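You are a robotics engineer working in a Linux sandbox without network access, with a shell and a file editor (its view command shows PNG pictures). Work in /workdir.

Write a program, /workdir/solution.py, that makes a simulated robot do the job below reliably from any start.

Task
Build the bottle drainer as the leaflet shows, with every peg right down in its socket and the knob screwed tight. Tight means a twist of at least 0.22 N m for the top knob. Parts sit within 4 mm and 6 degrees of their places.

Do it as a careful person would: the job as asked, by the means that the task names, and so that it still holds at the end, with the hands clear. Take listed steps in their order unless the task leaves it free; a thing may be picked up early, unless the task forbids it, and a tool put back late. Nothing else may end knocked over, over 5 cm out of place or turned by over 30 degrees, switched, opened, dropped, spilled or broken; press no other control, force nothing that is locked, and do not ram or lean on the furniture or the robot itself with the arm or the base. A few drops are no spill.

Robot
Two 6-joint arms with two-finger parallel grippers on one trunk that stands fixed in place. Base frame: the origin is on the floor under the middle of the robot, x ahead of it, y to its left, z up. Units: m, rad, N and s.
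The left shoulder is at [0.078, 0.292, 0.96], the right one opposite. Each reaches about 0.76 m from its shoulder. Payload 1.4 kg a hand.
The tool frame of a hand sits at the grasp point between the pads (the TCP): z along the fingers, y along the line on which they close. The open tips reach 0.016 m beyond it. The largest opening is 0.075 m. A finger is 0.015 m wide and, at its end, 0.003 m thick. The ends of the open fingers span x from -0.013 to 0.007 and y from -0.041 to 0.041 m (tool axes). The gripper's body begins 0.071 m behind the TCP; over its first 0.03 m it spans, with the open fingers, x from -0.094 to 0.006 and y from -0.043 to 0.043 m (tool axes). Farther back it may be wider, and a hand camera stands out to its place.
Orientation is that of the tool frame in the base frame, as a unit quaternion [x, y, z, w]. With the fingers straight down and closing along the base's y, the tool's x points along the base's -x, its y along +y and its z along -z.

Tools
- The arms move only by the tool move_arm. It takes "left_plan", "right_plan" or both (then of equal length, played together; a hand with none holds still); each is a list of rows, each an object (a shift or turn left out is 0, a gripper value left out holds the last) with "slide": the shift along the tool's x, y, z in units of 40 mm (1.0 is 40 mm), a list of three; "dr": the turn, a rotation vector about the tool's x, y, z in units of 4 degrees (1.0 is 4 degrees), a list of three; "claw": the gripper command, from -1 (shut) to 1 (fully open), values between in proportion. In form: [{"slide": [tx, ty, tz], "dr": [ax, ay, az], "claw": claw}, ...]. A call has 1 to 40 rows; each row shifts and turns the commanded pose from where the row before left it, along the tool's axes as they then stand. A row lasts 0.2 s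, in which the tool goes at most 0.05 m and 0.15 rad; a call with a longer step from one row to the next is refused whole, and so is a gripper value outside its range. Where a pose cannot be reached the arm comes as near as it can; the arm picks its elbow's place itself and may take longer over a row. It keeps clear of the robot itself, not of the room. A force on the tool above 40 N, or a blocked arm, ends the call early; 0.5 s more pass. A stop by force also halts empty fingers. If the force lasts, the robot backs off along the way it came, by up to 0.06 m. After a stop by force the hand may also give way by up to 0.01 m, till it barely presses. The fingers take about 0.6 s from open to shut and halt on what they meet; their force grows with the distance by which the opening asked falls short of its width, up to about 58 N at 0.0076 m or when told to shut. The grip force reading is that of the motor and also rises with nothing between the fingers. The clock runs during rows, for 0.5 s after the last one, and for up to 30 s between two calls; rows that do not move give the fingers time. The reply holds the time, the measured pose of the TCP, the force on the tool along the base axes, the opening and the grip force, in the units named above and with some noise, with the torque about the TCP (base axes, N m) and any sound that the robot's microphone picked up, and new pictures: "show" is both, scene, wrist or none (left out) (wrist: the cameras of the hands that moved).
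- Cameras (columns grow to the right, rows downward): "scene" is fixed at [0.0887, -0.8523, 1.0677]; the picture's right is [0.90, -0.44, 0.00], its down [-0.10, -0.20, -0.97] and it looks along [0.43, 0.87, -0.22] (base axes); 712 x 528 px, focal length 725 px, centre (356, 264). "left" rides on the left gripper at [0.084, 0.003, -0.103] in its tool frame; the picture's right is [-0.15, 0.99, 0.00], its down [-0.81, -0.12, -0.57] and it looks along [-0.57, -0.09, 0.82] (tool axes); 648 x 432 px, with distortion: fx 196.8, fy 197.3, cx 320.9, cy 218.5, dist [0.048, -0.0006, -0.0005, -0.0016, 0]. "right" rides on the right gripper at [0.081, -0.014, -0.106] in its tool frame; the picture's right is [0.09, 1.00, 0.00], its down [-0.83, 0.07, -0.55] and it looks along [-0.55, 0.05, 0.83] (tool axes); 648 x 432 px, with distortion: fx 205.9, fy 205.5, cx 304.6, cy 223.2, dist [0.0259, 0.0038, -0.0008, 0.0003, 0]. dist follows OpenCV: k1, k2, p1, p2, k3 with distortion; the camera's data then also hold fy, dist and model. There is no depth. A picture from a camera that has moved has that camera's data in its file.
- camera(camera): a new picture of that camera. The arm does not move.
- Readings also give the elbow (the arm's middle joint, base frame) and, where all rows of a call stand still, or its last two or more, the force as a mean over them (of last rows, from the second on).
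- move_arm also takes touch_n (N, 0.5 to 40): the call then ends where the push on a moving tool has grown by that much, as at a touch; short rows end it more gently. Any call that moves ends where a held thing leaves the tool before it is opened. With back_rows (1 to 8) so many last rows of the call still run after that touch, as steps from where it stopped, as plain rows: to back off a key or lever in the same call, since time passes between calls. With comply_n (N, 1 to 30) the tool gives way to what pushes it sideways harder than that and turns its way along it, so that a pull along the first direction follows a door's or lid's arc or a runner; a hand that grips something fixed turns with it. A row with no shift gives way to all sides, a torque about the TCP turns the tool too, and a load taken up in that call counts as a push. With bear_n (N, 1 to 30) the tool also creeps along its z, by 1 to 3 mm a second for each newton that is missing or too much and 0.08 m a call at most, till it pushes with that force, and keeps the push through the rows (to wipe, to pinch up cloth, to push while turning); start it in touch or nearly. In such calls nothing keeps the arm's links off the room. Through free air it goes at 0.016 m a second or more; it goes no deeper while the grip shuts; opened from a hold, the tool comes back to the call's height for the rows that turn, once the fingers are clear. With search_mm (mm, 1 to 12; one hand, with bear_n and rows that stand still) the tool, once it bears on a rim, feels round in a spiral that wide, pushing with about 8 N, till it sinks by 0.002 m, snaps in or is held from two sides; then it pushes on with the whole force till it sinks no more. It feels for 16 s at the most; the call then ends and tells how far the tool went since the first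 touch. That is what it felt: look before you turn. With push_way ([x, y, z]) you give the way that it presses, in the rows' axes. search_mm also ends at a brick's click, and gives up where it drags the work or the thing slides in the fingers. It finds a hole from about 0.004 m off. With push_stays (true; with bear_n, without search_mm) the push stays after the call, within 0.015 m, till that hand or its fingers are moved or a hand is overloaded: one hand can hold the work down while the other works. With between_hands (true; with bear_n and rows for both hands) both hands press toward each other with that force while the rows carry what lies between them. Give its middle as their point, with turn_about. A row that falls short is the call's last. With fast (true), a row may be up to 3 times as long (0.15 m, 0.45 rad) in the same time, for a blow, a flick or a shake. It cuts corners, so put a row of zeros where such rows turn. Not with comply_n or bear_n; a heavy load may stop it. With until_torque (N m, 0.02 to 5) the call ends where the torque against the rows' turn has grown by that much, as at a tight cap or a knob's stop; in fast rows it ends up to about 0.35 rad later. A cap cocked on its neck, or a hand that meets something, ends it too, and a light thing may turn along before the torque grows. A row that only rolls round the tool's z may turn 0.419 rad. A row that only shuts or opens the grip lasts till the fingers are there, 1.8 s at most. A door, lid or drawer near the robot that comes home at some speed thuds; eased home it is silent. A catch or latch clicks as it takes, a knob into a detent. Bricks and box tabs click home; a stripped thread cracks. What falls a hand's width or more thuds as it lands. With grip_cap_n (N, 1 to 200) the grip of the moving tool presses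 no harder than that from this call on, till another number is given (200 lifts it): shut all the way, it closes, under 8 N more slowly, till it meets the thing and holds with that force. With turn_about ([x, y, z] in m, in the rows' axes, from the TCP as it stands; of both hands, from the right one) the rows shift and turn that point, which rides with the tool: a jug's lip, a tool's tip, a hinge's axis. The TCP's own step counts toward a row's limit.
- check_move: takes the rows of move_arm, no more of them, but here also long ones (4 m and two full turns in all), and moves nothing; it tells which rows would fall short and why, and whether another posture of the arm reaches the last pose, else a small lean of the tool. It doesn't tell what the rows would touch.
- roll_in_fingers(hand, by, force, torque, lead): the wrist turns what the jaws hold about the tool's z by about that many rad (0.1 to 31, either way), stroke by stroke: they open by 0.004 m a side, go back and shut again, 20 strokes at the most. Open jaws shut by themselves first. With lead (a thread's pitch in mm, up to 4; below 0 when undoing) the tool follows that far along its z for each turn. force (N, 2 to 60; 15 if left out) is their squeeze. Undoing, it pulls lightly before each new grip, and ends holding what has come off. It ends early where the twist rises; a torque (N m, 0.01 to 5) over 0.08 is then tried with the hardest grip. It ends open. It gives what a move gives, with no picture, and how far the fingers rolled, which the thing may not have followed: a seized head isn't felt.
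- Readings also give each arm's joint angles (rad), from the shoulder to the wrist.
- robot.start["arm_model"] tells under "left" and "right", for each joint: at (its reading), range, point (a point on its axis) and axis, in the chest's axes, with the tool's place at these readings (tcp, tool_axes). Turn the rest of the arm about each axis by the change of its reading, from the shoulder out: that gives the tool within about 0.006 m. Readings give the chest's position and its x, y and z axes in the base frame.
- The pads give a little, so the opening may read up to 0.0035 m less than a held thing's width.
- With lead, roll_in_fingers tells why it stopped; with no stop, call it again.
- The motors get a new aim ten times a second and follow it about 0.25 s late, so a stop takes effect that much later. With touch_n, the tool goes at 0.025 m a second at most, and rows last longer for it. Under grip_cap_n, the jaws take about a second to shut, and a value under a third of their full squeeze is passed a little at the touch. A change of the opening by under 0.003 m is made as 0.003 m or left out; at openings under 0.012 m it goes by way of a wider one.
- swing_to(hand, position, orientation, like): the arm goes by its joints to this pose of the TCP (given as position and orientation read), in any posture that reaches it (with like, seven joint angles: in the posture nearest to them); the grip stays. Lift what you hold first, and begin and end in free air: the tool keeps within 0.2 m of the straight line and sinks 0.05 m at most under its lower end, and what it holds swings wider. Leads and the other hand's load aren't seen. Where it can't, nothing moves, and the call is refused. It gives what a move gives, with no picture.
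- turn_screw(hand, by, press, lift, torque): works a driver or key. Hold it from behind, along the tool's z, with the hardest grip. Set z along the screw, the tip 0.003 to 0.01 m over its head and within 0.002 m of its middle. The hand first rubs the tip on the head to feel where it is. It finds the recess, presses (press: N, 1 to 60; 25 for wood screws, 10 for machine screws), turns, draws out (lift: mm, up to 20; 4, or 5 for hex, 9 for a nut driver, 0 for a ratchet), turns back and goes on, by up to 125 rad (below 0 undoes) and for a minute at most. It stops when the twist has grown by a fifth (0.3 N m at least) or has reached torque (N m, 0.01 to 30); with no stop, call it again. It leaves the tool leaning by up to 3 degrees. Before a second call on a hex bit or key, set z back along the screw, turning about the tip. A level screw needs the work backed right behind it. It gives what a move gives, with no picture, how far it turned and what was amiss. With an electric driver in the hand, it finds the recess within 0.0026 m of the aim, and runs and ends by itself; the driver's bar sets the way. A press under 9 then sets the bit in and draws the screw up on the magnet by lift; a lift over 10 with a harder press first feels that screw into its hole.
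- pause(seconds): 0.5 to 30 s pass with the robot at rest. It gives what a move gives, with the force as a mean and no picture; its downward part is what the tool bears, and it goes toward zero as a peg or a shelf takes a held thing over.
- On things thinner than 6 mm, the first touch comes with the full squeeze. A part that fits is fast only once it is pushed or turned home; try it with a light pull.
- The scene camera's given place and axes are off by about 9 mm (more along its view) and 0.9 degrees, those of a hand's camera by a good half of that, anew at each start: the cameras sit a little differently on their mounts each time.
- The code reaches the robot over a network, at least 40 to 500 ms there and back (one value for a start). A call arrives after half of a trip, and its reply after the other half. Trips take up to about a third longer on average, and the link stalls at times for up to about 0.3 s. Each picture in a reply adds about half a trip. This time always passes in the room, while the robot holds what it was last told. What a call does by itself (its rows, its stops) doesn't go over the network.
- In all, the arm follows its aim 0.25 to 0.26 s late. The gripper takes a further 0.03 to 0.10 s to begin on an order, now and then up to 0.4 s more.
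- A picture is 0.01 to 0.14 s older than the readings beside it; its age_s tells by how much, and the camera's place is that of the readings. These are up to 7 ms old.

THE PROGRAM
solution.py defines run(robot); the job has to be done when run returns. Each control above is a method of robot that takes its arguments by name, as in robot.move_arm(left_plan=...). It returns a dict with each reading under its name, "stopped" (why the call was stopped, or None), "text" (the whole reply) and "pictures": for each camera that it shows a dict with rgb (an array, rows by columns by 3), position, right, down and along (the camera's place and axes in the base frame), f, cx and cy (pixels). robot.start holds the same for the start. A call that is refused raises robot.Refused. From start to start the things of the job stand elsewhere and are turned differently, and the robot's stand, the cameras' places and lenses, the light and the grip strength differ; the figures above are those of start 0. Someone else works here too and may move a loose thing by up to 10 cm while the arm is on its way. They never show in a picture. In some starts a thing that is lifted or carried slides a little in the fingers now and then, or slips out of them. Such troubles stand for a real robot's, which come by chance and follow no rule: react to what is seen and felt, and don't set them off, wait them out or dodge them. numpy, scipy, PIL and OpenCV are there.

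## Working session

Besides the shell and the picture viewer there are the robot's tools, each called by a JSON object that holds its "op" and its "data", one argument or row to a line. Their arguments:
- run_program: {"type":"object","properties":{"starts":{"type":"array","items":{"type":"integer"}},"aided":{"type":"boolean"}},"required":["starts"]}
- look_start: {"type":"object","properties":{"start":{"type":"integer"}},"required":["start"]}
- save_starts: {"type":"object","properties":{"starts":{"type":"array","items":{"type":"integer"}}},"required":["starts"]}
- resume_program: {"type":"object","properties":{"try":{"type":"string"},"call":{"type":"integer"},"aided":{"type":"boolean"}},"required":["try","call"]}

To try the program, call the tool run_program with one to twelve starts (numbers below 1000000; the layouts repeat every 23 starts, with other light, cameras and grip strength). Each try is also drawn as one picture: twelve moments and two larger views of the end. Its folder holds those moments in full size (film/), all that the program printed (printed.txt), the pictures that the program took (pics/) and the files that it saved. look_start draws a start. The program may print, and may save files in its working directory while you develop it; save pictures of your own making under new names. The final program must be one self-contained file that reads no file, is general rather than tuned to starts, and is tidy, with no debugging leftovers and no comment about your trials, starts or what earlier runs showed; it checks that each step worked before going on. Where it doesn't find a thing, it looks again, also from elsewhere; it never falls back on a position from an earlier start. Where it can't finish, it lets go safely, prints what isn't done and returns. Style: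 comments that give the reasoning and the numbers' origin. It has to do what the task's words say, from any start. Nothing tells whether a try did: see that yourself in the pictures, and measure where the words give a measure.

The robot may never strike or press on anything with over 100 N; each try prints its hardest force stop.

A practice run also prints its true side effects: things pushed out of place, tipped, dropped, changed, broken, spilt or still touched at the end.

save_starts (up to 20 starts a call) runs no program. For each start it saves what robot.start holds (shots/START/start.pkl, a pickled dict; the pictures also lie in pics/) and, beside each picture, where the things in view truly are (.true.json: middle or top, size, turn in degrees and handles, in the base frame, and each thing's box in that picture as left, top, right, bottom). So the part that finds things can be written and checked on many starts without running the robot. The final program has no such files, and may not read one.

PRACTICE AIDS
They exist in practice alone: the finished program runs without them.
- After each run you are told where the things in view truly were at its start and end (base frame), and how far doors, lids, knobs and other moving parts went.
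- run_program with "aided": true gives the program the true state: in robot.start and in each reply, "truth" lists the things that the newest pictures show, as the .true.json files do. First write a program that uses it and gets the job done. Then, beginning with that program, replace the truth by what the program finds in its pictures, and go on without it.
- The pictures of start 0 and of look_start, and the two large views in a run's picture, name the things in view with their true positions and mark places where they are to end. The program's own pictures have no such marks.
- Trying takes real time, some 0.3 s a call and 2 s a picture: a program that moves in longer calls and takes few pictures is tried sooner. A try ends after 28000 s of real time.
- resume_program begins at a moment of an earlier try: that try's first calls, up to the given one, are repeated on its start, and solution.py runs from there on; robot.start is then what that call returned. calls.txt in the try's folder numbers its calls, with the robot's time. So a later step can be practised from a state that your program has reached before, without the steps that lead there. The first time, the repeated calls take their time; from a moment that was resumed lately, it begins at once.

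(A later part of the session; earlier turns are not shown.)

```bash
cd /workdir && cat src/80_job.py src/85_handle.py dev/x2.py dev/x3.py dev/dbg.py dev/lib.py dev/build.py dev/v.sh dev/m.py dev/ed.py
```

```text
# ---------------------------------------------------------------- looking about

class Crew:
    """Both arms and what their cameras have shown."""

    # Views that together cover an arm's half of the table: x, y, the hand's pitch and its turn aside.
    SURVEY = (0.42, 0.42, 10, 0), (0.62, 0.46, 20, -30), (0.68, 0.2, 50, 25), (0.6, 0.04, 20, 0), (0.42, 0.12, 15, -25)

    def __init__(self, robot):
        self.scene = Scene()
        self.table, self.dish = self.scene.table, self.scene.dish
        self.arms = [Arm(robot, self.scene.belief, name, side) for name, side in (('left', -1), ('right', 1))]
        self.scene.cameras = [arm.camera for arm in self.arms]

    def other(self, arm):
        return self.arms[arm is self.arms[0]]

    def nearest(self, point):
        return sorted(self.arms, key=lambda arm: norm(point - shoulder(arm.side)))

    @staticmethod
    def rest(arm):
        """The posture in which an arm waits: drawn in, high, and turned away from the work."""
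        return arm.hand.solve(shift((0.27, -0.47 * arm.side, 1.03)) @ slant(-0.7 * arm.side, 25 * DEG))

    def park(self, arm):
        if norm((self.rest(arm) - arm.hand.q) * LEVER) > 0.04:
            arm.play(Space(self.scene, arm).route(self.rest(arm)), free=True)

    def go(self, arm, q, opening=None):
        space = Space(self.scene, arm, None if opening is None else max(opening, arm.opening))
        arm.play(space.route(q), opening=opening, free=True)

    def look(self, arm):
        view = arm.view()
        T0 = arm.hand.pose()  # dev
        self.scene.update(view)
        trace(self, arm, view, T0)
        return view

    def look_at(self, arm, point, distance, pitch, aside=0.0):
        self.park(self.other(arm))
        self.go(arm, Space(self.scene, arm).viewpoint(arm.camera, np.array(point), distance, pitch, aside))
        return self.look(arm)

    def wake(self):
        """Lifts both hands above the post's height."""
        for arm in self.arms:
            arm.relax()
            x, y, z = arm.hand.pose()[:3, 3]
            heading = arm.side * arm.hand.q[0]
            up = arm.hand.solve(shift((x, y, max(z, 1.02))) @ slant(heading, np.arange(10, 70, 10) * DEG))
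            arm.play(np.linspace(arm.hand.q, up[np.argmax(arm.hand.leeway(up) > 0.1)], 7), opening=OPEN)

    def survey(self):
        """Looks over the whole table from above. This also measures the errors of arms and cameras."""
        scene, fingers, taken = self.scene, finger_outline(OPEN), []
        prior = scene.belief.P.copy()
        for arm in self.arms:
            self.park(self.other(arm))
            for x, y, pitch, aside in self.SURVEY:
                point = np.array([x, -arm.side * y, self.table.height])
                self.go(arm, Space(scene, arm).viewpoint(arm.camera, point, 0.36, pitch * DEG, arm.side * aside * DEG))
                view = arm.view()
                T0 = arm.hand.pose()  # dev
                Fit(scene.belief, view, [Limb(arm.hand, 6, fingers)], [])
                scene.update(view)
                trace(self, arm, view, T0)
                taken.append((arm, view, [(a.hand.motors, a.hand.drive) for a in self.arms]))
        # The first pictures were fitted from poor guesses; go through them all again from the good one.
        scene.belief.P = prior
        for thing in scene.things:
            if thing.parent is self.table:
                thing.loosen(STANDING)
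        for arm, view, postures in taken:
            for a, posture in zip(self.arms, postures):
                a.hand.moved(*posture)
            T0 = arm.hand.pose()  # dev
            fit = Fit(scene.belief, view, [Limb(arm.hand, 6, fingers)], [])
            log(2, '   fingers', round(fit.score, 2), (scene.belief.x[arm.camera.at] * 1e3).round(1))
            scene.update(view)
            trace(self, arm, view, T0)
        scene.surveyed = all(t.parent for t in [self.dish, *scene.racks])

    def find_key(self):
        """Finds which way the post's hexagon faces, from its edges in a close view."""
        point = apply(self.dish.pose(), 0.13 * EZ)
        view = self.look_at(self.nearest(point)[0], point, 0.14, 45 * DEG)
        if not self.scene.shows(view, self.dish):
            raise Trouble('the dish is not where it was')
        belief, self.dish.shape, trials = self.scene.belief, KEYED_DISH, []
        before = belief.save()
        for yaw in np.arange(0, 60, 10) * DEG:
            self.dish.face(yaw, 10 * DEG)
            fit = self.scene.fit(view, [self.dish], span=0)
            trials.append((fit.hits.sum() - 0.3 * fit.seen.sum(), self.dish.local, belief.save()))
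            log(1, '   key', round(trials[-1][0]), round(rotvec(self.dish.in_parent())[2] / DEG % 60, 1))
            belief.restore(before)
        _, self.dish.local, after = max(trials, key=lambda t: t[0])
        belief.restore(after)


# ---------------------------------------------------------------- taking and fitting parts

ANY_WAY = np.arange(0, 360, 15) * DEG
SIX_WAYS = np.arange(0, 360, 60) * DEG

# How each part is taken: the height of the grasp point, its width there, the ways round it, and the
# least, best and greatest pitch of the hand against its axis. A pitched hand lets the post pass
# the gripper's body and gives the camera a view from the side.
Grip = collections.namedtuple('Grip', 'height width ways pitches')
GRIPS = {'peg': Grip(99 * MM, 13 * MM, ANY_WAY, (10, 20, 70)),
         'spacer': Grip(45 * MM, 32 * MM, ANY_WAY, (30, 45, 55)),
         'knob': Grip(24 * MM, 33.4 * MM, ANY_WAY, (15, 35, 50)),
         **{name: Grip(48 * MM, 28 * MM, SIX_WAYS + 30 * DEG, (30, 45, 60)) for name in MOUTHS}}
SLACK = 15 * MM         # how much wider than a part the fingers open
ABOVE = 45 * MM         # from this far above its grasp the hand comes straight down


class Seat:
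    """Where a part belongs: its pose on the parent, and how far above that it first meets the parent."""

    def __init__(self, name, parent, local, entry):
        self.name, self.parent, self.local, self.entry = name, parent, local, entry
        self.ways, self.part = SIX_WAYS if name in MOUTHS else ANY_WAY, None

    def pose(self, level):
        """The part's pose at this height above where it first meets the parent."""
        return rigid(self.parent.pose() @ self.local @ shift(self.entry * EZ)) @ shift(level * EZ)

    @property
    def depth(self):
        return self.entry * self.parent.table.scale

    def costs(self, space, grips):
        """For each grip (the hand's pose on the part) and each way round, how hard it is to fit the part."""
        levels = np.array([self.pose(z) for z in (0, 30 * MM, -min(self.depth, 42 * MM))])
        return space.cost(levels @ hinge(2, self.ways)[:, None] @ grips[:, None, None], 2.5 * MM)


class Fitter(Crew):
    def opening(self, name):
        return GRIPS[name].width * self.table.scale + SLACK

    def options(self, arm, things, seats):
        """The cheapest way for an arm to bring one of these things to each seat: cost, arm, thing, grip, seat."""
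        grip = GRIPS[things[0].name]
        least, best, most = grip.pitches
        pitches = np.arange(least, most + 1, 5)
        grips = shift(grip.height * self.table.scale * EZ) @ slant(grip.ways, pitches[:, None] * DEG)
        lifts = np.array([shift(z * EZ) for z in (0, ABOVE / 2, ABOVE)])
        opening = self.opening(things[0].name)
        taking = np.array([Space(self.scene, arm, opening, [t], alone=True).cost(lifts @ rigid(t.pose()) @ grips[:, :, None])
                           for t in things]) + ((pitches[:, None] - best) / 30) ** 2
        space = Space(self.scene, arm, opening, alone=True)
        for seat in seats:
            cost = taking + seat.costs(space, grips[:, 0]).min(1)[:, None]
            k, i, j = np.unravel_index(cost.argmin(), cost.shape)
            log(2, '   option', arm.name, round(cost.min(), 2), 'pitch', pitches[i], 'take', round(taking[k, i, j], 2), seat.pose(0)[:2, 2])
            yield cost.min(), arm, things[k], grips[i, j], seat

    def take(self, arm, thing, grip):
        def hand_at(lift):
            return shift(lift * EZ) @ rigid(thing.pose()) @ grip

        root = self.scene.root(thing)
        self.park(self.other(arm))
        self.go(arm, arm.hand.solve(hand_at(ABOVE)), self.opening(thing.name))
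        for lift in (ABOVE, 0):
            planned = hand_at(0)
            if not lift:
                arm.slide(planned, free=True)
            view = self.look(arm)
            if root.lost or self.scene.shows(view, thing) is False or norm((hand_at(0) - planned)[:3, 3]) > 10 * MM:
                raise Trouble(f'the {thing.name} is not where it was')
        for _ in range(3):
            log(1, '   at grasp', ((inv(hand_at(0)) @ arm.hand.pose())[:3, 3] * 1e3).round(1))
            if norm((hand_at(0) - arm.hand.pose())[:3, 3] * [1, 1, 0.6]) < 2.2 * MM:
                break
            arm.slide(hand_at(12 * MM), 4 * MM, free=True)
            arm.slide(hand_at(0), 3 * MM, free=True)
        arm.jaws(0)
        log(1, '   shut', arm.hand.gap, GRIPS[thing.name].width * self.table.scale)
        if not self.holds(arm, thing):
            raise Trouble(f'the fingers missed the {thing.name}')
        thing.pass_to(arm.hand)
        self.centre(thing)
        if root is not thing:
            root.loosen(spread(2, 0, 0, 2))
        arm.slide(shift(ABOVE * EZ) @ arm.hand.pose())
        self.watch(arm, thing)

    def holds(self, arm, thing):
        # The pads give, so the opening reads up to 3.5 mm less than the width.
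        return -5 * MM < arm.hand.gap - GRIPS[thing.name].width * self.table.scale < 2.5 * MM

    def centre(self, thing):
        """Shutting fingers bring a part to their middle and turn it flat against their pads."""
        T, point = thing.local, GRIPS[thing.name].height * self.table.scale * EZ
        across = T[1, :3] * [1, 1, 0]
        if thing.name in MOUTHS:
            across = max(Shape.ring(6), key=lambda flat: flat @ across)
        R = swing(T[:3, :3] @ across, EY) @ T[:3, :3]
        thing.local = pose(R, apply(T, point) * [1, 0, 1] - R @ point)
        thing.loosen(np.r_[mm(0.5, 0.5, 0.3), 0.6 * DEG, 2 * DEG, 0.6 * DEG], pivot=np.zeros(3))

    def watch(self, arm, thing):
        """Looks how a part sits in the fingers, and at whatever else is in view."""
        if not self.holds(arm, thing):
            raise Trouble(f'the {thing.name} slipped out of the fingers')
        thing.loosen(np.r_[mm(0.2, 0.1, 0.2), 0.1 * DEG, 1.5 * DEG, 0.1 * DEG], pivot=np.zeros(3))
        return self.look(arm)

    def offset(self, thing, seat):
        """Where a part's foot is, seen from where it should first meet its parent."""
        return apply(inv(seat.pose(0)), thing.pose()[:3, 3])

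    def enter(self, arm, thing, seat):
        """Brings a held part over its seat, lines it up by eye and leads it in."""
        def hand_at(level):
            return seat.pose(level) @ turn(way * EZ) @ inv(thing.in_parent())

        def note(what):  # dev
            log(1, '   ' + what, (self.offset(thing, seat) * 1e3).round(1), (rotvec(inv(seat.pose(0) @ turn(way * EZ)) @ rigid(thing.pose())) / DEG).round(1), 'lag', ((arm.aim - arm.hand.motors) * 1e3).round(), DBG['last'][arm.name + '_ft_force'])

        cost = seat.costs(Space(self.scene, arm, self.opening(thing.name), [thing]), inv(thing.in_parent())[None])
        if np.isinf(cost.min()):
            raise Trouble(f"the {thing.name} can't be fitted as it sits in the fingers")
        way = seat.ways[cost.argmin()]
        self.go(arm, arm.hand.solve(hand_at(30 * MM)))
        self.watch(arm, thing)
        note('at 30')  # dev
        arm.slide(hand_at(12 * MM), 4 * MM, free=True)
        self.watch(arm, thing)
        note('at 12')  # dev
        for _ in range(5):
            arm.slide(hand_at(3 * MM), 2.5 * MM, free=True)
            note('at 3')  # dev
            if norm(self.offset(thing, seat)[:2]) < 1.5 * MM:
                for k in range(5):
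                    level = self.offset(thing, seat)[2]
                    arm.slide(hand_at(min(level, 0) - 7 * MM), 2.5 * MM)
                    note('in')  # dev
                    if not -9 * MM < self.offset(thing, seat)[2] < min(level, 0) - 1.5 * MM:
                        break
                if self.offset(thing, seat)[2] < -6 * MM:
                    break
            arm.slide(hand_at(12 * MM), 4 * MM, free=True)
        self.dish.loosen(spread(1, 0, 0, 1))
        self.watch(arm, thing)
        note('seen')  # dev
        return hand_at


def run(robot):
    c=Fitter(Spy(robot));t0=time.time();S=c.scene
    try:
        c.wake();c.survey();c.find_key();compare(c,0);keep(c,'key')
        seats=[Seat('peg',S.green,M@shift(-SOCKET*EZ),SOCKET) for M in MOUTHS['green hub']]
        for i in range(4):
            things,ss=([S.green],[Seat('green hub',S.dish,shift(BOSS*EZ),POST-BOSS)]) if i==0 else ([p for p in S.pegs if p.parent in S.racks],[s for s in seats if not s.part])
            cost,arm,thing,grip,seat=min((o for a in c.arms for o in c.options(a,things,ss)),key=lambda o:o[0])
            c.take(arm,thing,grip);compare(c)
            at=c.enter(arm,thing,seat);compare(c)
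            if i==0:
                lv=-np.arange(.04,seat.depth,.003);sp=Space(S,arm,c.opening(thing.name),[thing])
                cl=sp.clearance(arm.hand.solve(np.array([at(z) for z in lv])));log(1,cl*1e3)
                arm.slide(at(lv[np.argmax(cl<.003)-1]));c.watch(arm,thing);log(1,c.offset(thing,seat));compare(c)
            else:
                ax=seat.pose(0)[:3,2];W=lambda f:wrench(-f*ax,seat.pose(0)[:3,3])
                arm.slide(at(-.024),3*MM,wrenches=W(3));log(1,'push',c.offset(thing,seat)*1e3,(arm.aim-arm.hand.motors)*1e3)
                for f in (5,8,12,16,22,28):
                    arm.slide(at(c.offset(thing,seat)[2]-.003),1*MM,wrenches=W(f));log(1,'push',f,c.offset(thing,seat)*1e3,DBG['last'][arm.name+'_ft_force']@seat.pose(0)[:3,:3])
                arm.play([arm.hand.q]*2);c.watch(arm,thing);log(1,c.offset(thing,seat)*1e3)
            T=inv(seat.pose(0))@rigid(thing.pose());yaw=np.arctan2(T[1,0],T[0,0])
            arm.jaws(c.opening(thing.name));seat.part=thing
            thing.put(seat.parent,seat.local@turn((yaw-wrap(yaw,60*DEG))*EZ),spread(.3,4,.7,2.5 if i==0 else 0));S.dish.loosen(spread(1.5,0,0,1.5))
            c.look(arm);compare(c)
            arm.slide(shift(seat.pose(0)[:3,2]*(.035 if i else .11))@arm.hand.pose())
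            c.look(arm);compare(c);log(0,'seated',S.belief.x[thing.at]*1e3);keep(c,'p%d'%i)
    except Exception: log(0,traceback.format_exc()[-700:])
    log(0,'real',time.time()-t0,time.process_time())
def run(robot):
    c=Fitter(Spy(robot));S=c.scene;a=c.arms[0]
    c.wake()
    a.play(np.linspace(a.hand.q,a.hand.solve(shift((.5,.35,1.0))@slant(-.3,.8)),12))
    def step(d,n=1,hold=1,tag=''):
        m0=a.hand.motors;p0=fk(-1,m0)[:3,3];c0=fk(-1,a.aim)[:3,3];rows=[]
        for i in range(n):
            rows+=a.rows(a.aim,a.aim+d/n*1e-3);a.aim=a.aim+d/n*1e-3
        r=a.robot.move_arm(left_plan=rows+[{'slide':[0,0,0]}]*hold);a.read(r)
        log(1,tag,d.round(1),'moved',((a.hand.motors-m0)*1e3).round().astype(int),'lag',((a.aim-a.hand.motors)*1e3).round().astype(int),'dp',((fk(-1,a.aim)[:3,3]-r['left_position'])*1e3).round(1))
    I=np.eye(6)
    a.relax()
    for j in (4,3):
        for d in (8,8,4,4,4,-16,-4,-4,-4,20,4,-24): step(I[j]*d)
        a.relax()
    step(np.ones(6)*30,5);step(np.zeros(6))
    for d in (4,4,-16,-4,20): step(I[4]*d,1)
    for d in (4,4,-26,-4,30): step(I[3]*d,1)
    for j in (0,1,2):
        for d in (2,)*6: step(I[j]*d,1)
# development only: printing and overlays
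import pickle, time, sys, traceback, zlib, base64
np.set_printoptions(suppress=True, linewidth=200, precision=3)
DBG = dict(level=0, n=0, calls=0, t=0, truth=[], file=None, save=True, states=True)
def log(level, *a):
    if DBG['file']: print(*a, file=DBG['file'], flush=True)
    if level <= DBG['level']: print(*a)
def overlay(scene, view, k=1.5, text=''):
    im = cv2.resize((255*(view.rgb/255.)**.8).astype(np.uint8), None, fx=k, fy=k, interpolation=cv2.INTER_CUBIC)
    if scene.known():
        o = Outline(view, scene.known(), scene.hiders(view))
        if len(o.px):
            tr = Fit.match(*view.edges_near(o.px, o.normal, o.dark, 2), np.zeros(len(o.px)), .9)[1]
            keep = np.diff(np.r_[0, np.cumsum(o.weight)//1]) > 0
            for p, t in zip(o.px[keep], tr[keep]):
                q = ((p+.5)*k-.5)*8
                cv2.circle(im, (int(q[0]), int(q[1])), 5, (0, 255, 255) if t > .35 else (255, 0, 255), -1, cv2.LINE_AA, 3)
    im = np.ascontiguousarray(im[::-1, ::-1])
    cv2.putText(im, str(text), (5, 25), 0, 0.7, (255, 255, 0), 2)
    return im
class Pick(pickle.Pickler):
    def persistent_id(s, o):
        if isinstance(o, Spy): return 'robot'
        if isinstance(o, Shape):
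            for k, v in [*SHAPES.items(), ('keyed', KEYED_DISH)]:
                if v is o: return 'shape:' + k
        if isinstance(o, type) and o.__module__ == Shape.__module__: return 'class:' + o.__name__
def dumps(o):
    import io; f = io.BytesIO(); Pick(f, 2).dump(o); return zlib.compress(f.getvalue(), 1)
def loads(b, robot=None):
    import io
    class Un(pickle.Unpickler):
        def persistent_load(s, i):
            if i == 'robot': return robot
            k, n = i.split(':')
            return globals()[n] if k == 'class' else {**SHAPES, 'keyed': KEYED_DISH}[n]
    return Un(io.BytesIO(zlib.decompress(b))).load()
def trace(crew, arm, view, T0):
    S = crew.scene; DBG['n'] += 1; E = inv(T0) @ arm.hand.pose()
    who = '<'.join(f.name for f in traceback.extract_stack()[-2:-6:-1] if f.name not in ('look', 'run', '<module>', '_run_code'))
    rep = ' '.join('%s%s %.2f/%d' % (t.name[:3], '!' * t.lost, S.support(view, t), S.tally(view, t)[1]) for t in S.things if t in view.report and (t.name != 'peg' or t.parent not in S.racks))
    log(1, 'P%d c%d t%.0f' % (DBG['n'], DBG['calls'], DBG['t']), arm.name, who, (E[:3, 3]*1e3).round(1), rep, 'z %.4f s %.3f' % (S.table.height, S.table.scale))
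    for t in S.things:
        if t.parent is arm.hand: log(1, '   in hand', (t.in_parent()[:3, 3]*1e3).round(1), t.in_parent()[:3, 2], 'x', (S.belief.x[t.at]*1e3).round(1), 'gap', arm.hand.gap)
    if DBG['save']:
        cv2.imwrite('o%03d.jpg' % DBG['n'], overlay(S, view, 1.5, '%d %s %s' % (DBG['n'], arm.name[0], who))[..., ::-1], [1, 85])
def keep(crew, name):
    if DBG['states']: open('s_%s_c%d.bin' % (name, DBG['calls']), 'wb').write(dumps(crew))
class Spy:
    def __init__(s, robot):
        s.r = robot; s.start = robot.start; s.Refused = robot.Refused; DBG['file'] = open('dbg.txt', 'w'); DBG['truth'] = robot.start.get('truth', [])
        with open('calls.pkl', 'wb') as f: pickle.dump(('start', {**s.start, 'pictures': {c: {k: v for k, v in p.items() if k != 'rgb'} for c, p in (s.start.get('pictures') or {}).items()}}), f)
    def __getattr__(s, n):
        def call(**kw):
            DBG['calls'] += 1
            r = getattr(s.r, n)(**kw); DBG['t'] = r.get('time', DBG['t'])
            if n != 'camera': DBG['last'] = r
            with open('calls.pkl', 'ab') as f: pickle.dump((n, {**r, 'pictures': {c: {k: v for k, v in p.items() if k != 'rgb'} for c, p in (r.get('pictures') or {}).items()}}), f)
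            if r.get('truth'): DBG['truth'] = r['truth']
            odd = [l for l in r['text'].split('\n') if l and not l.startswith(('time', 'left', 'right', 'chest'))]
            if odd and n != 'camera': log(1, '   >>', n, DBG['calls'], odd)
            return r
        return call
NAMES = {'drip dish': 'dish', 'wooden spacer': 'spacer', 'top knob': 'knob', 'drainer peg': 'peg', 'peg block': 'rack'}
def compare(crew, level=1):
    out = []
    for t in DBG['truth']:
        n = NAMES.get(t['name'], t['name']); c = [x for x in crew.scene.known() if x.name == n]
        if not c: continue
        mid = lambda x: apply(x.pose(), EZ * {'peg': .0575, 'dish': .1015, 'knob': .017, 'rack': .014}.get(n, .0275))
        x = min(c, key=lambda x: norm(mid(x) - t['centre']))
        if n == 'peg' and x.parent in crew.scene.racks and norm(mid(x) - t['centre']) < .012: continue
        out.append('%s %s' % (n[:3], ((mid(x) - t['centre']) * 1e3).round(1)) + (' %.1f' % wrap(np.arctan2(*x.pose()[1::-1, 0]) / DEG - t.get('yaw', 0), 60) if n in ('dish', *MOUTHS) else ''))
    log(level, '   vs truth', '; '.join(out))
import glob,sys,pickle,json,time
for f in sorted(glob.glob('/workdir/src/[0-9]*.py')): exec(compile(open(f).read(),f,'exec'))
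from ld import *
np.set_printoptions(suppress=True,linewidth=200,precision=3)
def truth(s):
    th={}
    for s2 in (s%23,s%23+23):
      for f in glob.glob(f'/workdir/shots/{s2}/pics/000_*.true.json'):
        for t in json.load(open(f))['things']: th.setdefault((t['name'],tuple(np.round(t['centre'][:2],3))),t)
      if len(th)>=16: break
    return list(th.values())
def layout(s):
    T=truth(s);d=[t for t in T if 'dish' in t['name']][0];sc=(d['size'][0]+d['size'][2])/.435;zt=d['foot_top_z'][0]
    L={}
    for t in T:
        n={'drip dish':'dish','wooden spacer':'spacer','top knob':'knob'}.get(t['name'],t['name'])
        if n in SHAPES: L[n]=pose(rot(EZ*t['yaw']*DEG),t['centre'][:2]+[zt])
    Q=np.array([t['centre'] for t in T if 'drainer peg' in t['name']])
    for sg in(1,-1):
        q=Q[Q[:,1]*sg>0][:,:2]
        u,s_,vt=np.linalg.svd(q-q.mean(0));L['rack%d'%sg]=pose(rot(EZ*np.arctan2(vt[1,1],vt[1,0])),[*q.mean(0),zt])
    return L,sc,zt
exec(open('/workdir/dev/dbg.py').read())
def truth(s):
    th={}
    for f in glob.glob(f'/workdir/shots/{s}/pics/000_*.true.json'):
        for t in json.load(open(f))['things']: th[(t['name'],tuple(t['centre']))]=t
    return list(th.values())
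def rundir(r): return glob.glob('/workdir/runs/'+r.replace('_','_start'))[0]
def state(r,name): return loads(open(sorted(glob.glob(rundir(r)+f'/s_{name}*.bin'))[0],'rb').read())
def picture(r,n):
    f=sorted(glob.glob(rundir(r)+'/pics/*.png'),key=lambda f:int(f.split('/')[-1].split('_')[0]))[n+4];p=json.load(open(f[:-3]+'json'));p['rgb']=cv2.imread(f)[:,:,::-1];return p
# build.py final | build.py dev [experiment.py] [state.bin]
import sys,glob,re,base64
src=''.join(open(f).read().rstrip('\n')+'\n\n\n' for f in sorted(glob.glob('/workdir/src/[0-9]*.py'))).rstrip('\n')+'\n'
if sys.argv[1]=='final':
    src=''.join(l for l in src.splitlines(True) if not re.match(r'\s*(log|trace|keep|compare)\(',l) and not l.rstrip().endswith('# dev'))
else:
    src+='\n\n'+open('/workdir/dev/dbg.py').read()
    if len(sys.argv)>3: src+='\nSTATE=base64.b64decode(%r)\n'%base64.b64encode(open(sys.argv[3],'rb').read())
    if len(sys.argv)>2: src+='\n\n'+open(sys.argv[2]).read()
compile(src,'solution.py','exec')
open('/workdir/solution.py','w').write(src)
print(len(src.splitlines()),'lines')
#!/bin/bash
# v.sh run fromP toP [extra exclude]
sed -n "/^P$2 /,/^P$3 /p" /workdir/runs/${1/_/_start}/dbg.txt | grep -v -E "cand|LAG|option|key |fingers 0${4:+|$4}" | sed 's/ z 0\..*//; s/  */ /g; s/\[ /[/g; s/\. / /g; s/ \]/]/g' | cut -c1-${W:-150}
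# m.py run n n n ... [c] : montage of overlays (c: centre crop)
import sys,cv2,numpy as np,glob
run=glob.glob('/workdir/runs/'+sys.argv[1].replace('_','_start'))[0]
a=sys.argv[2:];crop='c' in a;ns=[]
for x in a:
    if '-' in x: ns+=range(int(x.split('-')[0]),int(x.split('-')[1])+1)
    elif x!='c': ns.append(int(x))
ims=[cv2.imread(f'{run}/o{n:03d}.jpg') for n in ns];ims=[i for i in ims if i is not None]
if crop: ims=[np.vstack([i[:32,:480],i[180:648,246:726]]) for i in ims];n=min(4,len(ims))
elif len(ims)>2: ims=[cv2.resize(i,(648,432),interpolation=cv2.INTER_AREA) for i in ims];n=3 if len(ims)!=4 else 2
else: n=len(ims)
while len(ims)%n: ims.append(ims[0]*0)
cv2.imwrite('/workdir/dev/a.jpg',np.vstack([np.hstack(ims[i:i+n]) for i in range(0,len(ims),n)]))
import glob
def edit(n,*pairs):
    p=glob.glob(f'/workdir/src/{n}*.py')[0] if n[0].isdigit() else '/workdir/dev/'+n;s=open(p).read()
    for a,b in zip(pairs[::2],pairs[1::2]):
        if isinstance(a,tuple):
            i=s.index(a[0]);j=s.index(a[1],i+1) if a[1] else len(s);s=s[:i]+b+s[j:]
        else:
            assert s.count(a)==1,(s.count(a),a);s=s.replace(a,b)
    open(p,'w').write(s)
```

```bash
cd /workdir && W=220 dev/v.sh 013_1 1 32; echo ------; dev/v.sh 013_2 39 50
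```

```text
P1 c7 t15 left survey [-8.1 -1.9 0.4] dis 0.60/133 gre 0.48/154 spa 0.56/29 rac 0.73/277
P2 c9 t23 left survey [1.4 0.5 -1.8] spa 0.70/53 rac 0.73/32
 found rack [0.511 -0.378] 0.64
 found red hub [0.704 0.168] 0.45
P3 c11 t32 left survey [0.5 -0.3 -0.3] dis 0.58/170 gre 0.40/95 red 0.45/126 spa 0.74/52 rac 0.83/280 rac 0.64/161
P4 c13 t37 left survey [-0.4 -0.7 1.5] dis 0.58/169 gre 0.44/93 red 0.42/121 spa 0.76/40 rac 0.77/262 rac 0.63/176
P5 c15 t42 left survey [0.5 0.5 0.5] dis 0.63/145 gre 0.43/22 red 0.32/74 spa 0.61/26 rac 0.72/195 rac 0.71/233
P6 c18 t53 right survey [7.5 1.2 4.8] dis 0.69/274 gre 0.49/131 red 0.56/149 rac 0.67/13 rac 0.79/200
 found knob [0.601 -0.422] 0.61
P7 c20 t61 right survey [-3.1 -6.9 -1.3] dis 0.92/50 gre 0.51/240 kno 0.61/21 rac 0.69/275
P8 c22 t69 right survey [3.5 0.7 -1] dis 0.69/208 gre 0.51/142 red 0.40/101 spa 0.62/21 kno 0.52/20 rac 0.81/209 rac 0.79/115
P9 c24 t75 right survey [-1.7 3 -1.9] dis 0.68/255 gre 0.48/142 red 0.45/105 spa 0.62/25 kno 0.73/33 rac 0.68/203 rac 0.89/229
P10 c26 t81 right survey [-0.2 0.7 -0.1] dis 0.66/164 gre 0.47/114 red 0.48/53 spa 0.73/29 kno 0.39/6 rac 0.82/237 rac 0.75/260
P11 c26 t81 left survey [-0.4 0.2 0] dis 0.60/133 gre 0.48/152 red 0.40/99 spa 0.57/29 rac 0.73/277
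P12 c26 t81 left survey [0.7 0.7 -1.6] red 0.55/113 spa 0.71/53 rac 0.73/32
P13 c26 t81 left survey [-0.5 0.4 1] dis 0.58/170 gre 0.40/96 red 0.45/125 spa 0.75/52 kno 0.51/7 rac 0.83/283 rac 0.64/162
P14 c26 t81 left survey [0.2 -0 -0.7] dis 0.58/169 gre 0.43/93 red 0.44/120 spa 0.76/40 kno 0.40/8 rac 0.78/263 rac 0.64/178
P15 c26 t81 left survey [0.7 0.4 0.4] dis 0.61/145 gre 0.43/21 red 0.33/75 spa 0.62/26 rac 0.72/196 rac 0.71/235
P16 c26 t81 right survey [-0.9 2.5 1.2] dis 0.69/275 gre 0.49/131 red 0.58/150 kno 0.61/8 rac 0.67/13 rac 0.79/201
P17 c26 t81 right survey [-1.7 -4.2 -0.1] dis 0.94/50 gre 0.50/241 kno 0.62/21 rac 0.85/281
P18 c26 t81 right survey [2.2 2.3 -0.2] dis 0.68/208 gre 0.51/142 red 0.40/100 spa 0.64/21 kno 0.53/20 rac 0.81/211 rac 0.78/116
P19 c26 t81 right survey [-1.9 2.2 -1.6] dis 0.68/255 gre 0.49/143 red 0.44/105 spa 0.62/25 kno 0.73/33 rac 0.68/205 rac 0.89/229
P20 c26 t81 right survey [-0 1.1 -0.2] dis 0.66/163 gre 0.47/114 red 0.47/52 spa 0.73/29 kno 0.41/5 rac 0.81/239 rac 0.75/259
 vs truth dis [-0.7 -6.9 0.9] -1.5; gre [-0.7 -10 -0.2] -3.2; red [4.4 -7.1 -0.3] -1.9; spa [6.2 -6 0]
 second try True
P22 c30 t98 right take [11.4 -7.9 -3.4] dis 0.65/30 gre 0.34/381 red 0.56/184 spa 0.70/16 rac 0.80/48
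 second try False
 found green hub [0.741 -0.172] 0.47
P23 c32 t101 right take [1.6 -0.1 -0.2] dis 0.39/39 gre 0.47/271 red 0.49/155 spa 0.42/6
 at grasp [6.7 -0.9 -5.7]
 at grasp [2.7 3 3.8]
 at grasp [-6.4 -1.5 -1.1]
 shut 0.0286 0.02916605779506649
 second try False
P24 c41 t117 right watch<take [5.1 -0.5 0.3] dis 0.36/58 gre 0.30/247 red 0.37/149 spa 0.38/7 rac 0.67/166
 in hand [40.1 0.5 23.8] [-0.863 0.004 -0.505] x [-4.2 0.5 0.3 -7.1 -9.7 -9.2] gap 0.0286
 vs truth dis [0.6 -6.4 -0.2] -1.4; gre [-2.4 2.7 0.7] 0.7; red [3 -6.2 -1] -1.3; spa [4.8 -6 -0.9]
P25 c43 t126 right watch<enter [0.1 1.4 0.2] dis 0.71/120 gre 0.32/248 red 0.54/178 spa 0.75/41 rac 0.86/290
 in hand [40.1 0.4 23.8] [-0.863 0.005 -0.506] x [-4.2 0.4 0.3 -6.7 -10.1 -9.4] gap 0.0286
 at 30 [-4.8 8 15.1] [-0.7 2.8 0.8] lag [5 -30 -2 -49 6 6.] [3.2, 0.2, -2.3]
P26 c45 t128 right watch<enter [-0.3 0.7 0] dis 0.75/101 gre 0.31/247 red 0.53/182 spa 0.76/43 rac 0.84/296
 in hand [40.1 0.4 23.8] [-0.863 0.005 -0.506] x [-4.2 0.4 0.3 -6.6 -10.2 -9.5] gap 0.0286
 at 12 [-3 3.5 8.7] [-0.1 1.2 -0.2] lag [-2 2 0 -57 7 2.] [-1.0, -0.3, -1.4]
 at 3 [-1.9 1.1 -0] [-0.3 0.8 -0.1] lag [-4 -0 3 -63 1 -7.] [-0.6, 0.0, -0.4]
 at 3 [-1.6 -0.5 3] [-0.2 0.1 -0.2] lag [3 1 1 -63 2 6.] [-0.7, -1.4, -1.2]
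 at 3 [0.3 0.2 2.2] [0.1 -0 -0.1] lag [4 -1 -3 -53 6 -8.] [-1.2, -0.1, -0.5]
 in [-0.3 -2.5 -5] [0.1 -0.3 -0.3] lag [5 0 2 -54 -6 -7.] [1.6, 0.8, -0.9]
 in [3.4 -2.8 -4.6] [0.6 -1.3 0] lag [6 5 3 -42 -7 -8.] [-0.9, 0.3, 0.2]
 at 3 [1.3 0.2 4] [-0.1 -0.1 0] lag [1 -0 2 -56 -5 5.] [0.0, -0.2, -0.9]
 in [0.6 -0.7 -4.8] [0.2 -0.2 -0.2] lag [-5 1 4 -56 -17 2.] [-0.8, 0.3, -0.6]
 in [2.5 -2.4 -5.1] [0.5 -1.2 0.2] lag [-0 6 3 -44 -10 -5.] [1.1, 0.5, 0.3]
 at 3 [-1 0.1 1.5] [-0.1 0.1 -0.2] lag [5 2 -4 -54 3 3.] [0.7, 0.4, -1.8]
 in [1.6 0.5 -5] [0.3 -0.2 0.2] lag [5 3 0 -54 -11 -8.] [0.5, -1.2, -0.5]
 in [2.5 -4.5 -5.2] [0.5 -1.2 -0.2] lag [3 5 5 -43 7 -7.] [-0.1, -0.3, 0.0]
P27 c62 t158 right watch<enter [0.2 0.9 0.2] dis 0.78/100 gre 0.33/246 red 0.52/188 spa 0.75/44 rac 0.82/294
 in hand [40.4 -1.1 21.9] [-0.89 0.005 -0.457] x [-4 -1.1 -1.6 -24.4 45.8 -18.8] gap 0.0286
 seen [-1.3 -0.2 11.3] [-1.5 2.9 0.9] lag [5 -34 -22 -28 4 -8.] [-0.2, -0.1, -3.6]
 vs truth dis [0.1 -6 0.1] -1.1; gre [-9.8 -13.6 -2.4] 0.7; red [4 -7.4 -0.8] -1.5; spa [5.7 -6 -0.6]
[13.197 12.33 12.067 11.901 11.901 11.901 11.811 11.811 11.811 11.811 11.811 11.811 11.811 11.811 11.811 11.811 11.811 11.811 11.811 11.811 11.811 11.811 11.811 11.811 11.811 11.811 11.811 11.811
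 11.811 11.811 11.811 11.811 11.811 11.811 9.619 6.619 6.576 6.576 6.576 6.576 6.576 6.576 6.576 6.576 5.221 2.221 -0.779]
P28 c64 t166 right watch [-3 -1 1.] dis 0.69/213 gre 0.19/181 red 0.55/153 spa 0.67/38 rac 0.63/280
 in hand [40.3 -1.1 22.1] [-0.89 0.005 -0.456] x [-4 -1.1 -1.4 -24.6 46 -19] gap 0.0286
[0.034 -0.022 -0.125]
 vs truth dis [-2.1 -7.2 0.6] -3.2; gre [-6 -10.3 -6.6] 0.6; red [4.2 -7 -0.4] -1.6; spa [6 -5.6 -0.2]
 second try False
P29 c66 t168 right [0.9 0.9 -0.5] dis 0.41/280 gre 0.21/186 red 0.56/74 spa 0.68/32 rac 0.63/272
 vs truth dis [-1.4 -8 0.4] -3.6; gre [-61.4 -34 19.6] 7.4; red [4.3 -7.1 -0.6] -1.7; spa [6.1 -5.7 -0.4]
P30 c68 t175 right [0.6 0.3 0] dis 0.62/51 red 0.73/51 spa 0.75/52
 vs truth dis [-1 -7.5 0.4] -2.6; gre [-61.1 -33.5 19.5] 8.4; red [4.4 -7.3 -0.6] -1.7; spa [6.1 -5.9 -0.4]
seated [0 0 0 0 0 0.]
P31 c71 t190 left take [-1.3 -1 -0.5] dis 0.44/589 gre 0.19/300 red 0.51/187 spa 0.85/69 kno 0.51/13 rac 0.80/475 rac 0.71/114
P32 c73 t194 left take [-0.3 -0.2 0.1] dis 0.40/436 gre 0.18/245 red 0.52/106 spa 0.84/74 kno 0.48/8 rac 0.77/575 rac 0.67/60
------
P39 c91 t212 right [0.6 -0.1 0.2] dis 0.68/595 gre 0.63/307 red 0.44/144 rac 0.80/366 peg 0.69/58
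 vs truth dis [-3.3 -2.5 0.3] -1.5; gre [-4.3 -2.7 0.8] -0.3; red [0.8 -1.3 -1] -0.7; peg [-0.2 -0.8 -3.5]; spa [-2.6 -7.3 -0.5]
seated [-0.053 0.099 -0.538 2.205 4.493 0]
P40 c93 t220 right take [-1.2 -0.8 -1.9] dis 0.68/350 gre 0.64/209 red 0.49/31 spa 0.86/85 kno 0.85/5 rac 0.68/203 rac 0.80/249 peg 0.69/53
P41 c95 t224 right take [-0.2 -0.3 -0.9] dis 0.72/313 gre 0.68/192 red 0.45/12 spa 0.85/96 kno 0.83/5 rac 0.68/230 rac 0.81/341 peg 0.72/69
 at grasp [-2.2 -0.7 -1.5]
 shut 0.0125 0.014190475029462973
P42 c98 t229 right watch<take [-0.2 -0.3 0.3] dis 0.67/362 gre 0.64/228 red 0.46/48 spa 0.85/87 kno 0.90/5 rac 0.68/206 rac 0.82/205 peg 0.81/53 peg 0
 in hand [29.2 0.5 104.9] [-0.254 -0.001 -0.967] x [-0.7 0.5 0.3 -0.8 -8.4 0.6] gap 0.0125
 vs truth dis [-2.8 -2.7 0.3] -1.4; gre [-3.7 -2.9 0.8] -0.2; red [0.6 -1.8 -1.1] -0.6; peg [-1.2 -1.9 -2.8]; peg [-5.3 -4.2 0.8]; spa [-3.2 -8 -0.6]
P43 c100 t233 right watch<enter [0 0.2 -0] dis 0.68/577 gre 0.63/274 red 0.50/108 spa 0.85/44 kno 0.84/3 rac 0.77/283 rac 0.90/24 peg 0.74/54 peg 0.73
 in hand [29.6 0.7 104.9] [-0.257 -0.004 -0.966] x [-0.3 0.7 0.3 -4 -5.6 1.4] gap 0.0125
 at 30 [1.1 -2.8 27.4] [0.2 -0.3 -0.2] lag [-10 9 21 -17 -16 -18.] [-0.9, 1.4, 0.0]
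P44 c102 t236 right watch<enter [-0.4 -0.4 -0.2] dis 0.68/598 gre 0.64/286 red 0.48/109 spa 0.88/29 kno 0.84/3 rac 0.76/292 rac 0.91/23 peg 0.78/54 pe
 in hand [29.7 0.8 105] [-0.258 -0.005 -0.966] x [-0.2 0.8 0.3 -4.9 -4.1 1.6] gap 0.0125
 at 12 [2.6 0.1 11.7] [0.5 -0 -0] lag [2 6 8 -27 8 5.] [-1.7, -0.3, -0.4]
 at 3 [-1 -2 1.9] [0.2 -0 0.2] lag [-1 8 20 -25 4 3.] [-0.7, -0.7, 0.1]
 at 3 [-0.2 2.2 3.6] [-0.2 0.2 -0.2] lag [3 7 7 -20 5 1.] [-0.7, -0.1, 0.8]
 at 3 [1.6 -1.9 2] [0.4 -0.2 0.1] lag [1 5 9 -28 1 7.] [-2.2, -1.9, 0.3]
 at 3 [1.1 -1.5 2.4] [0.1 0.1 -0.2] lag [-0 9 1 -23 -2 0.] [-1.5, -1.3, 0.2]
 at 3 [-0.3 -1.1 3.3] [0.2 -0.2 0] lag [0 8 9 -34 6 4.] [-2.5, -1.0, -0.1]
 in [-2.2 2.6 -2] [-0.4 0.2 -0] lag [5 19 13 -34 8 4.] [-3.3, -3.2, 3.1]
 in [-2.2 3 -2.2] [-0.5 0.3 -0.2] lag [7 24 6 -37 7 3.] [-2.9, -3.8, 3.9]
P45 c115 t256 right watch<enter [0.1 0.1 0.4] dis 0.68/601 gre 0.62/280 red 0.48/109 spa 0.83/35 kno 0.81/3 rac 0.76/291 rac 0.90/24 peg 0.79/53 peg 0
 in hand [29.5 0.6 105.1] [-0.257 -0.004 -0.966] x [-0.4 0.6 0.4 -3.5 -5.5 0.9] gap 0.0125
 seen [4.6 -3 10.7] [0.4 0.2 -0.8] lag [-9 -22 13 -5 -19 -12.] [1.3, 1.0, -2.1]
 vs truth dis [-2.5 -2.8 0.3] -0.3; gre [-3.4 -4 0.8] -0.4; red [0.1 -1.7 -1.1] -0.7; peg [-0.7 -3 -2.8]; peg [-3.3 -2.7 1.3]; spa [-2.8 -7.9 -0.5]
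push [-18.447 16.603 -8.405] [21.705 48.22 25.322 -11.69 7.242 1.348]
push 5 [-20.129 10.642 -6.837] [-1.268 0.54 1.797]
push 8 [-19.286 10.068 -8.312] [-3.07 1.219 7.121]
push 12 [-20.146 9.375 -9.706] [-1.562 -0.848 8.049]
push 16 [-24.055 11.322 -11.437] [-4.33 1.635 11.482]
push 22 [-31.912 16.089 -16.762] [-2.659 0.863 15.203]
push 28 [-47.161 20.772 -24.309] [-5.551 3.762 12.58]
P46 c124 t299 right watch [-0.4 0 -0.1] dis 0.53/705 gre 0.37/405 red 0.55/103 kno 0.87/6 rac 0.64/267 peg 0.50/56 peg 0.62/87
 in hand [33.1 1.1 104.1] [-0.289 -0.008 -0.957] x [3.2 1.1 -0.6 -7.6 27.8 1.2] gap 0.0125
[-47.795 28.641 -17.545]
P47 c126 t301 right [-0.3 -0.2 0] dis 0.60/712 gre 0.58/434 red 0.56/102 kno 0.83/9 rac 0.66/240 peg 0.30/78 peg 0.78/87
 vs truth dis [-2.6 -2.4 0.4] -8.1; gre [-2.7 -2.6 0.9] 0.9; red [0.3 -1.5 -1] -0.8; peg [-0.5 -4 -2.9]; peg [-21.8 4.6 -26.9]; spa [-2.9 -7.8 -0.4]
P48 c128 t304 right [0.1 0.1 0.2] dis 0.62/666 gre 0.63/405 red 0.52/113 kno 0.85/9 rac 0.68/202 peg 0.18/59 peg 0.76/81
 vs truth dis [-2.4 -2.6 0.4] -8.0; gre [-2.5 -2.9 0.9] 0.5; red [0.4 -1.5 -1] -0.8; peg [-0.3 -3.7 -2.9]; peg [-51 93.6 65.2]; spa [-2.9 -7.8 -0.4]
seated [0 0 0 0 0 0.]
P49 c131 t317 left take [-0.1 0.1 -0.2] dis 0.64/642 gre 0.63/327 red 0.62/157 kno 0.84/45 rac 0.84/528 peg 0.17/27 peg 0.81/33
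P50 c133 t320 left take [0.3 -0.6 0.4] dis 0.61/506 gre 0.62/272 red 0.63/52 kno 0.73/96 rac 0.85/602 peg 0.11/13 peg 0.74/18
```

```bash
cd /workdir && python dev/m.py 013_1 22-25
```

```text
(no output)
```

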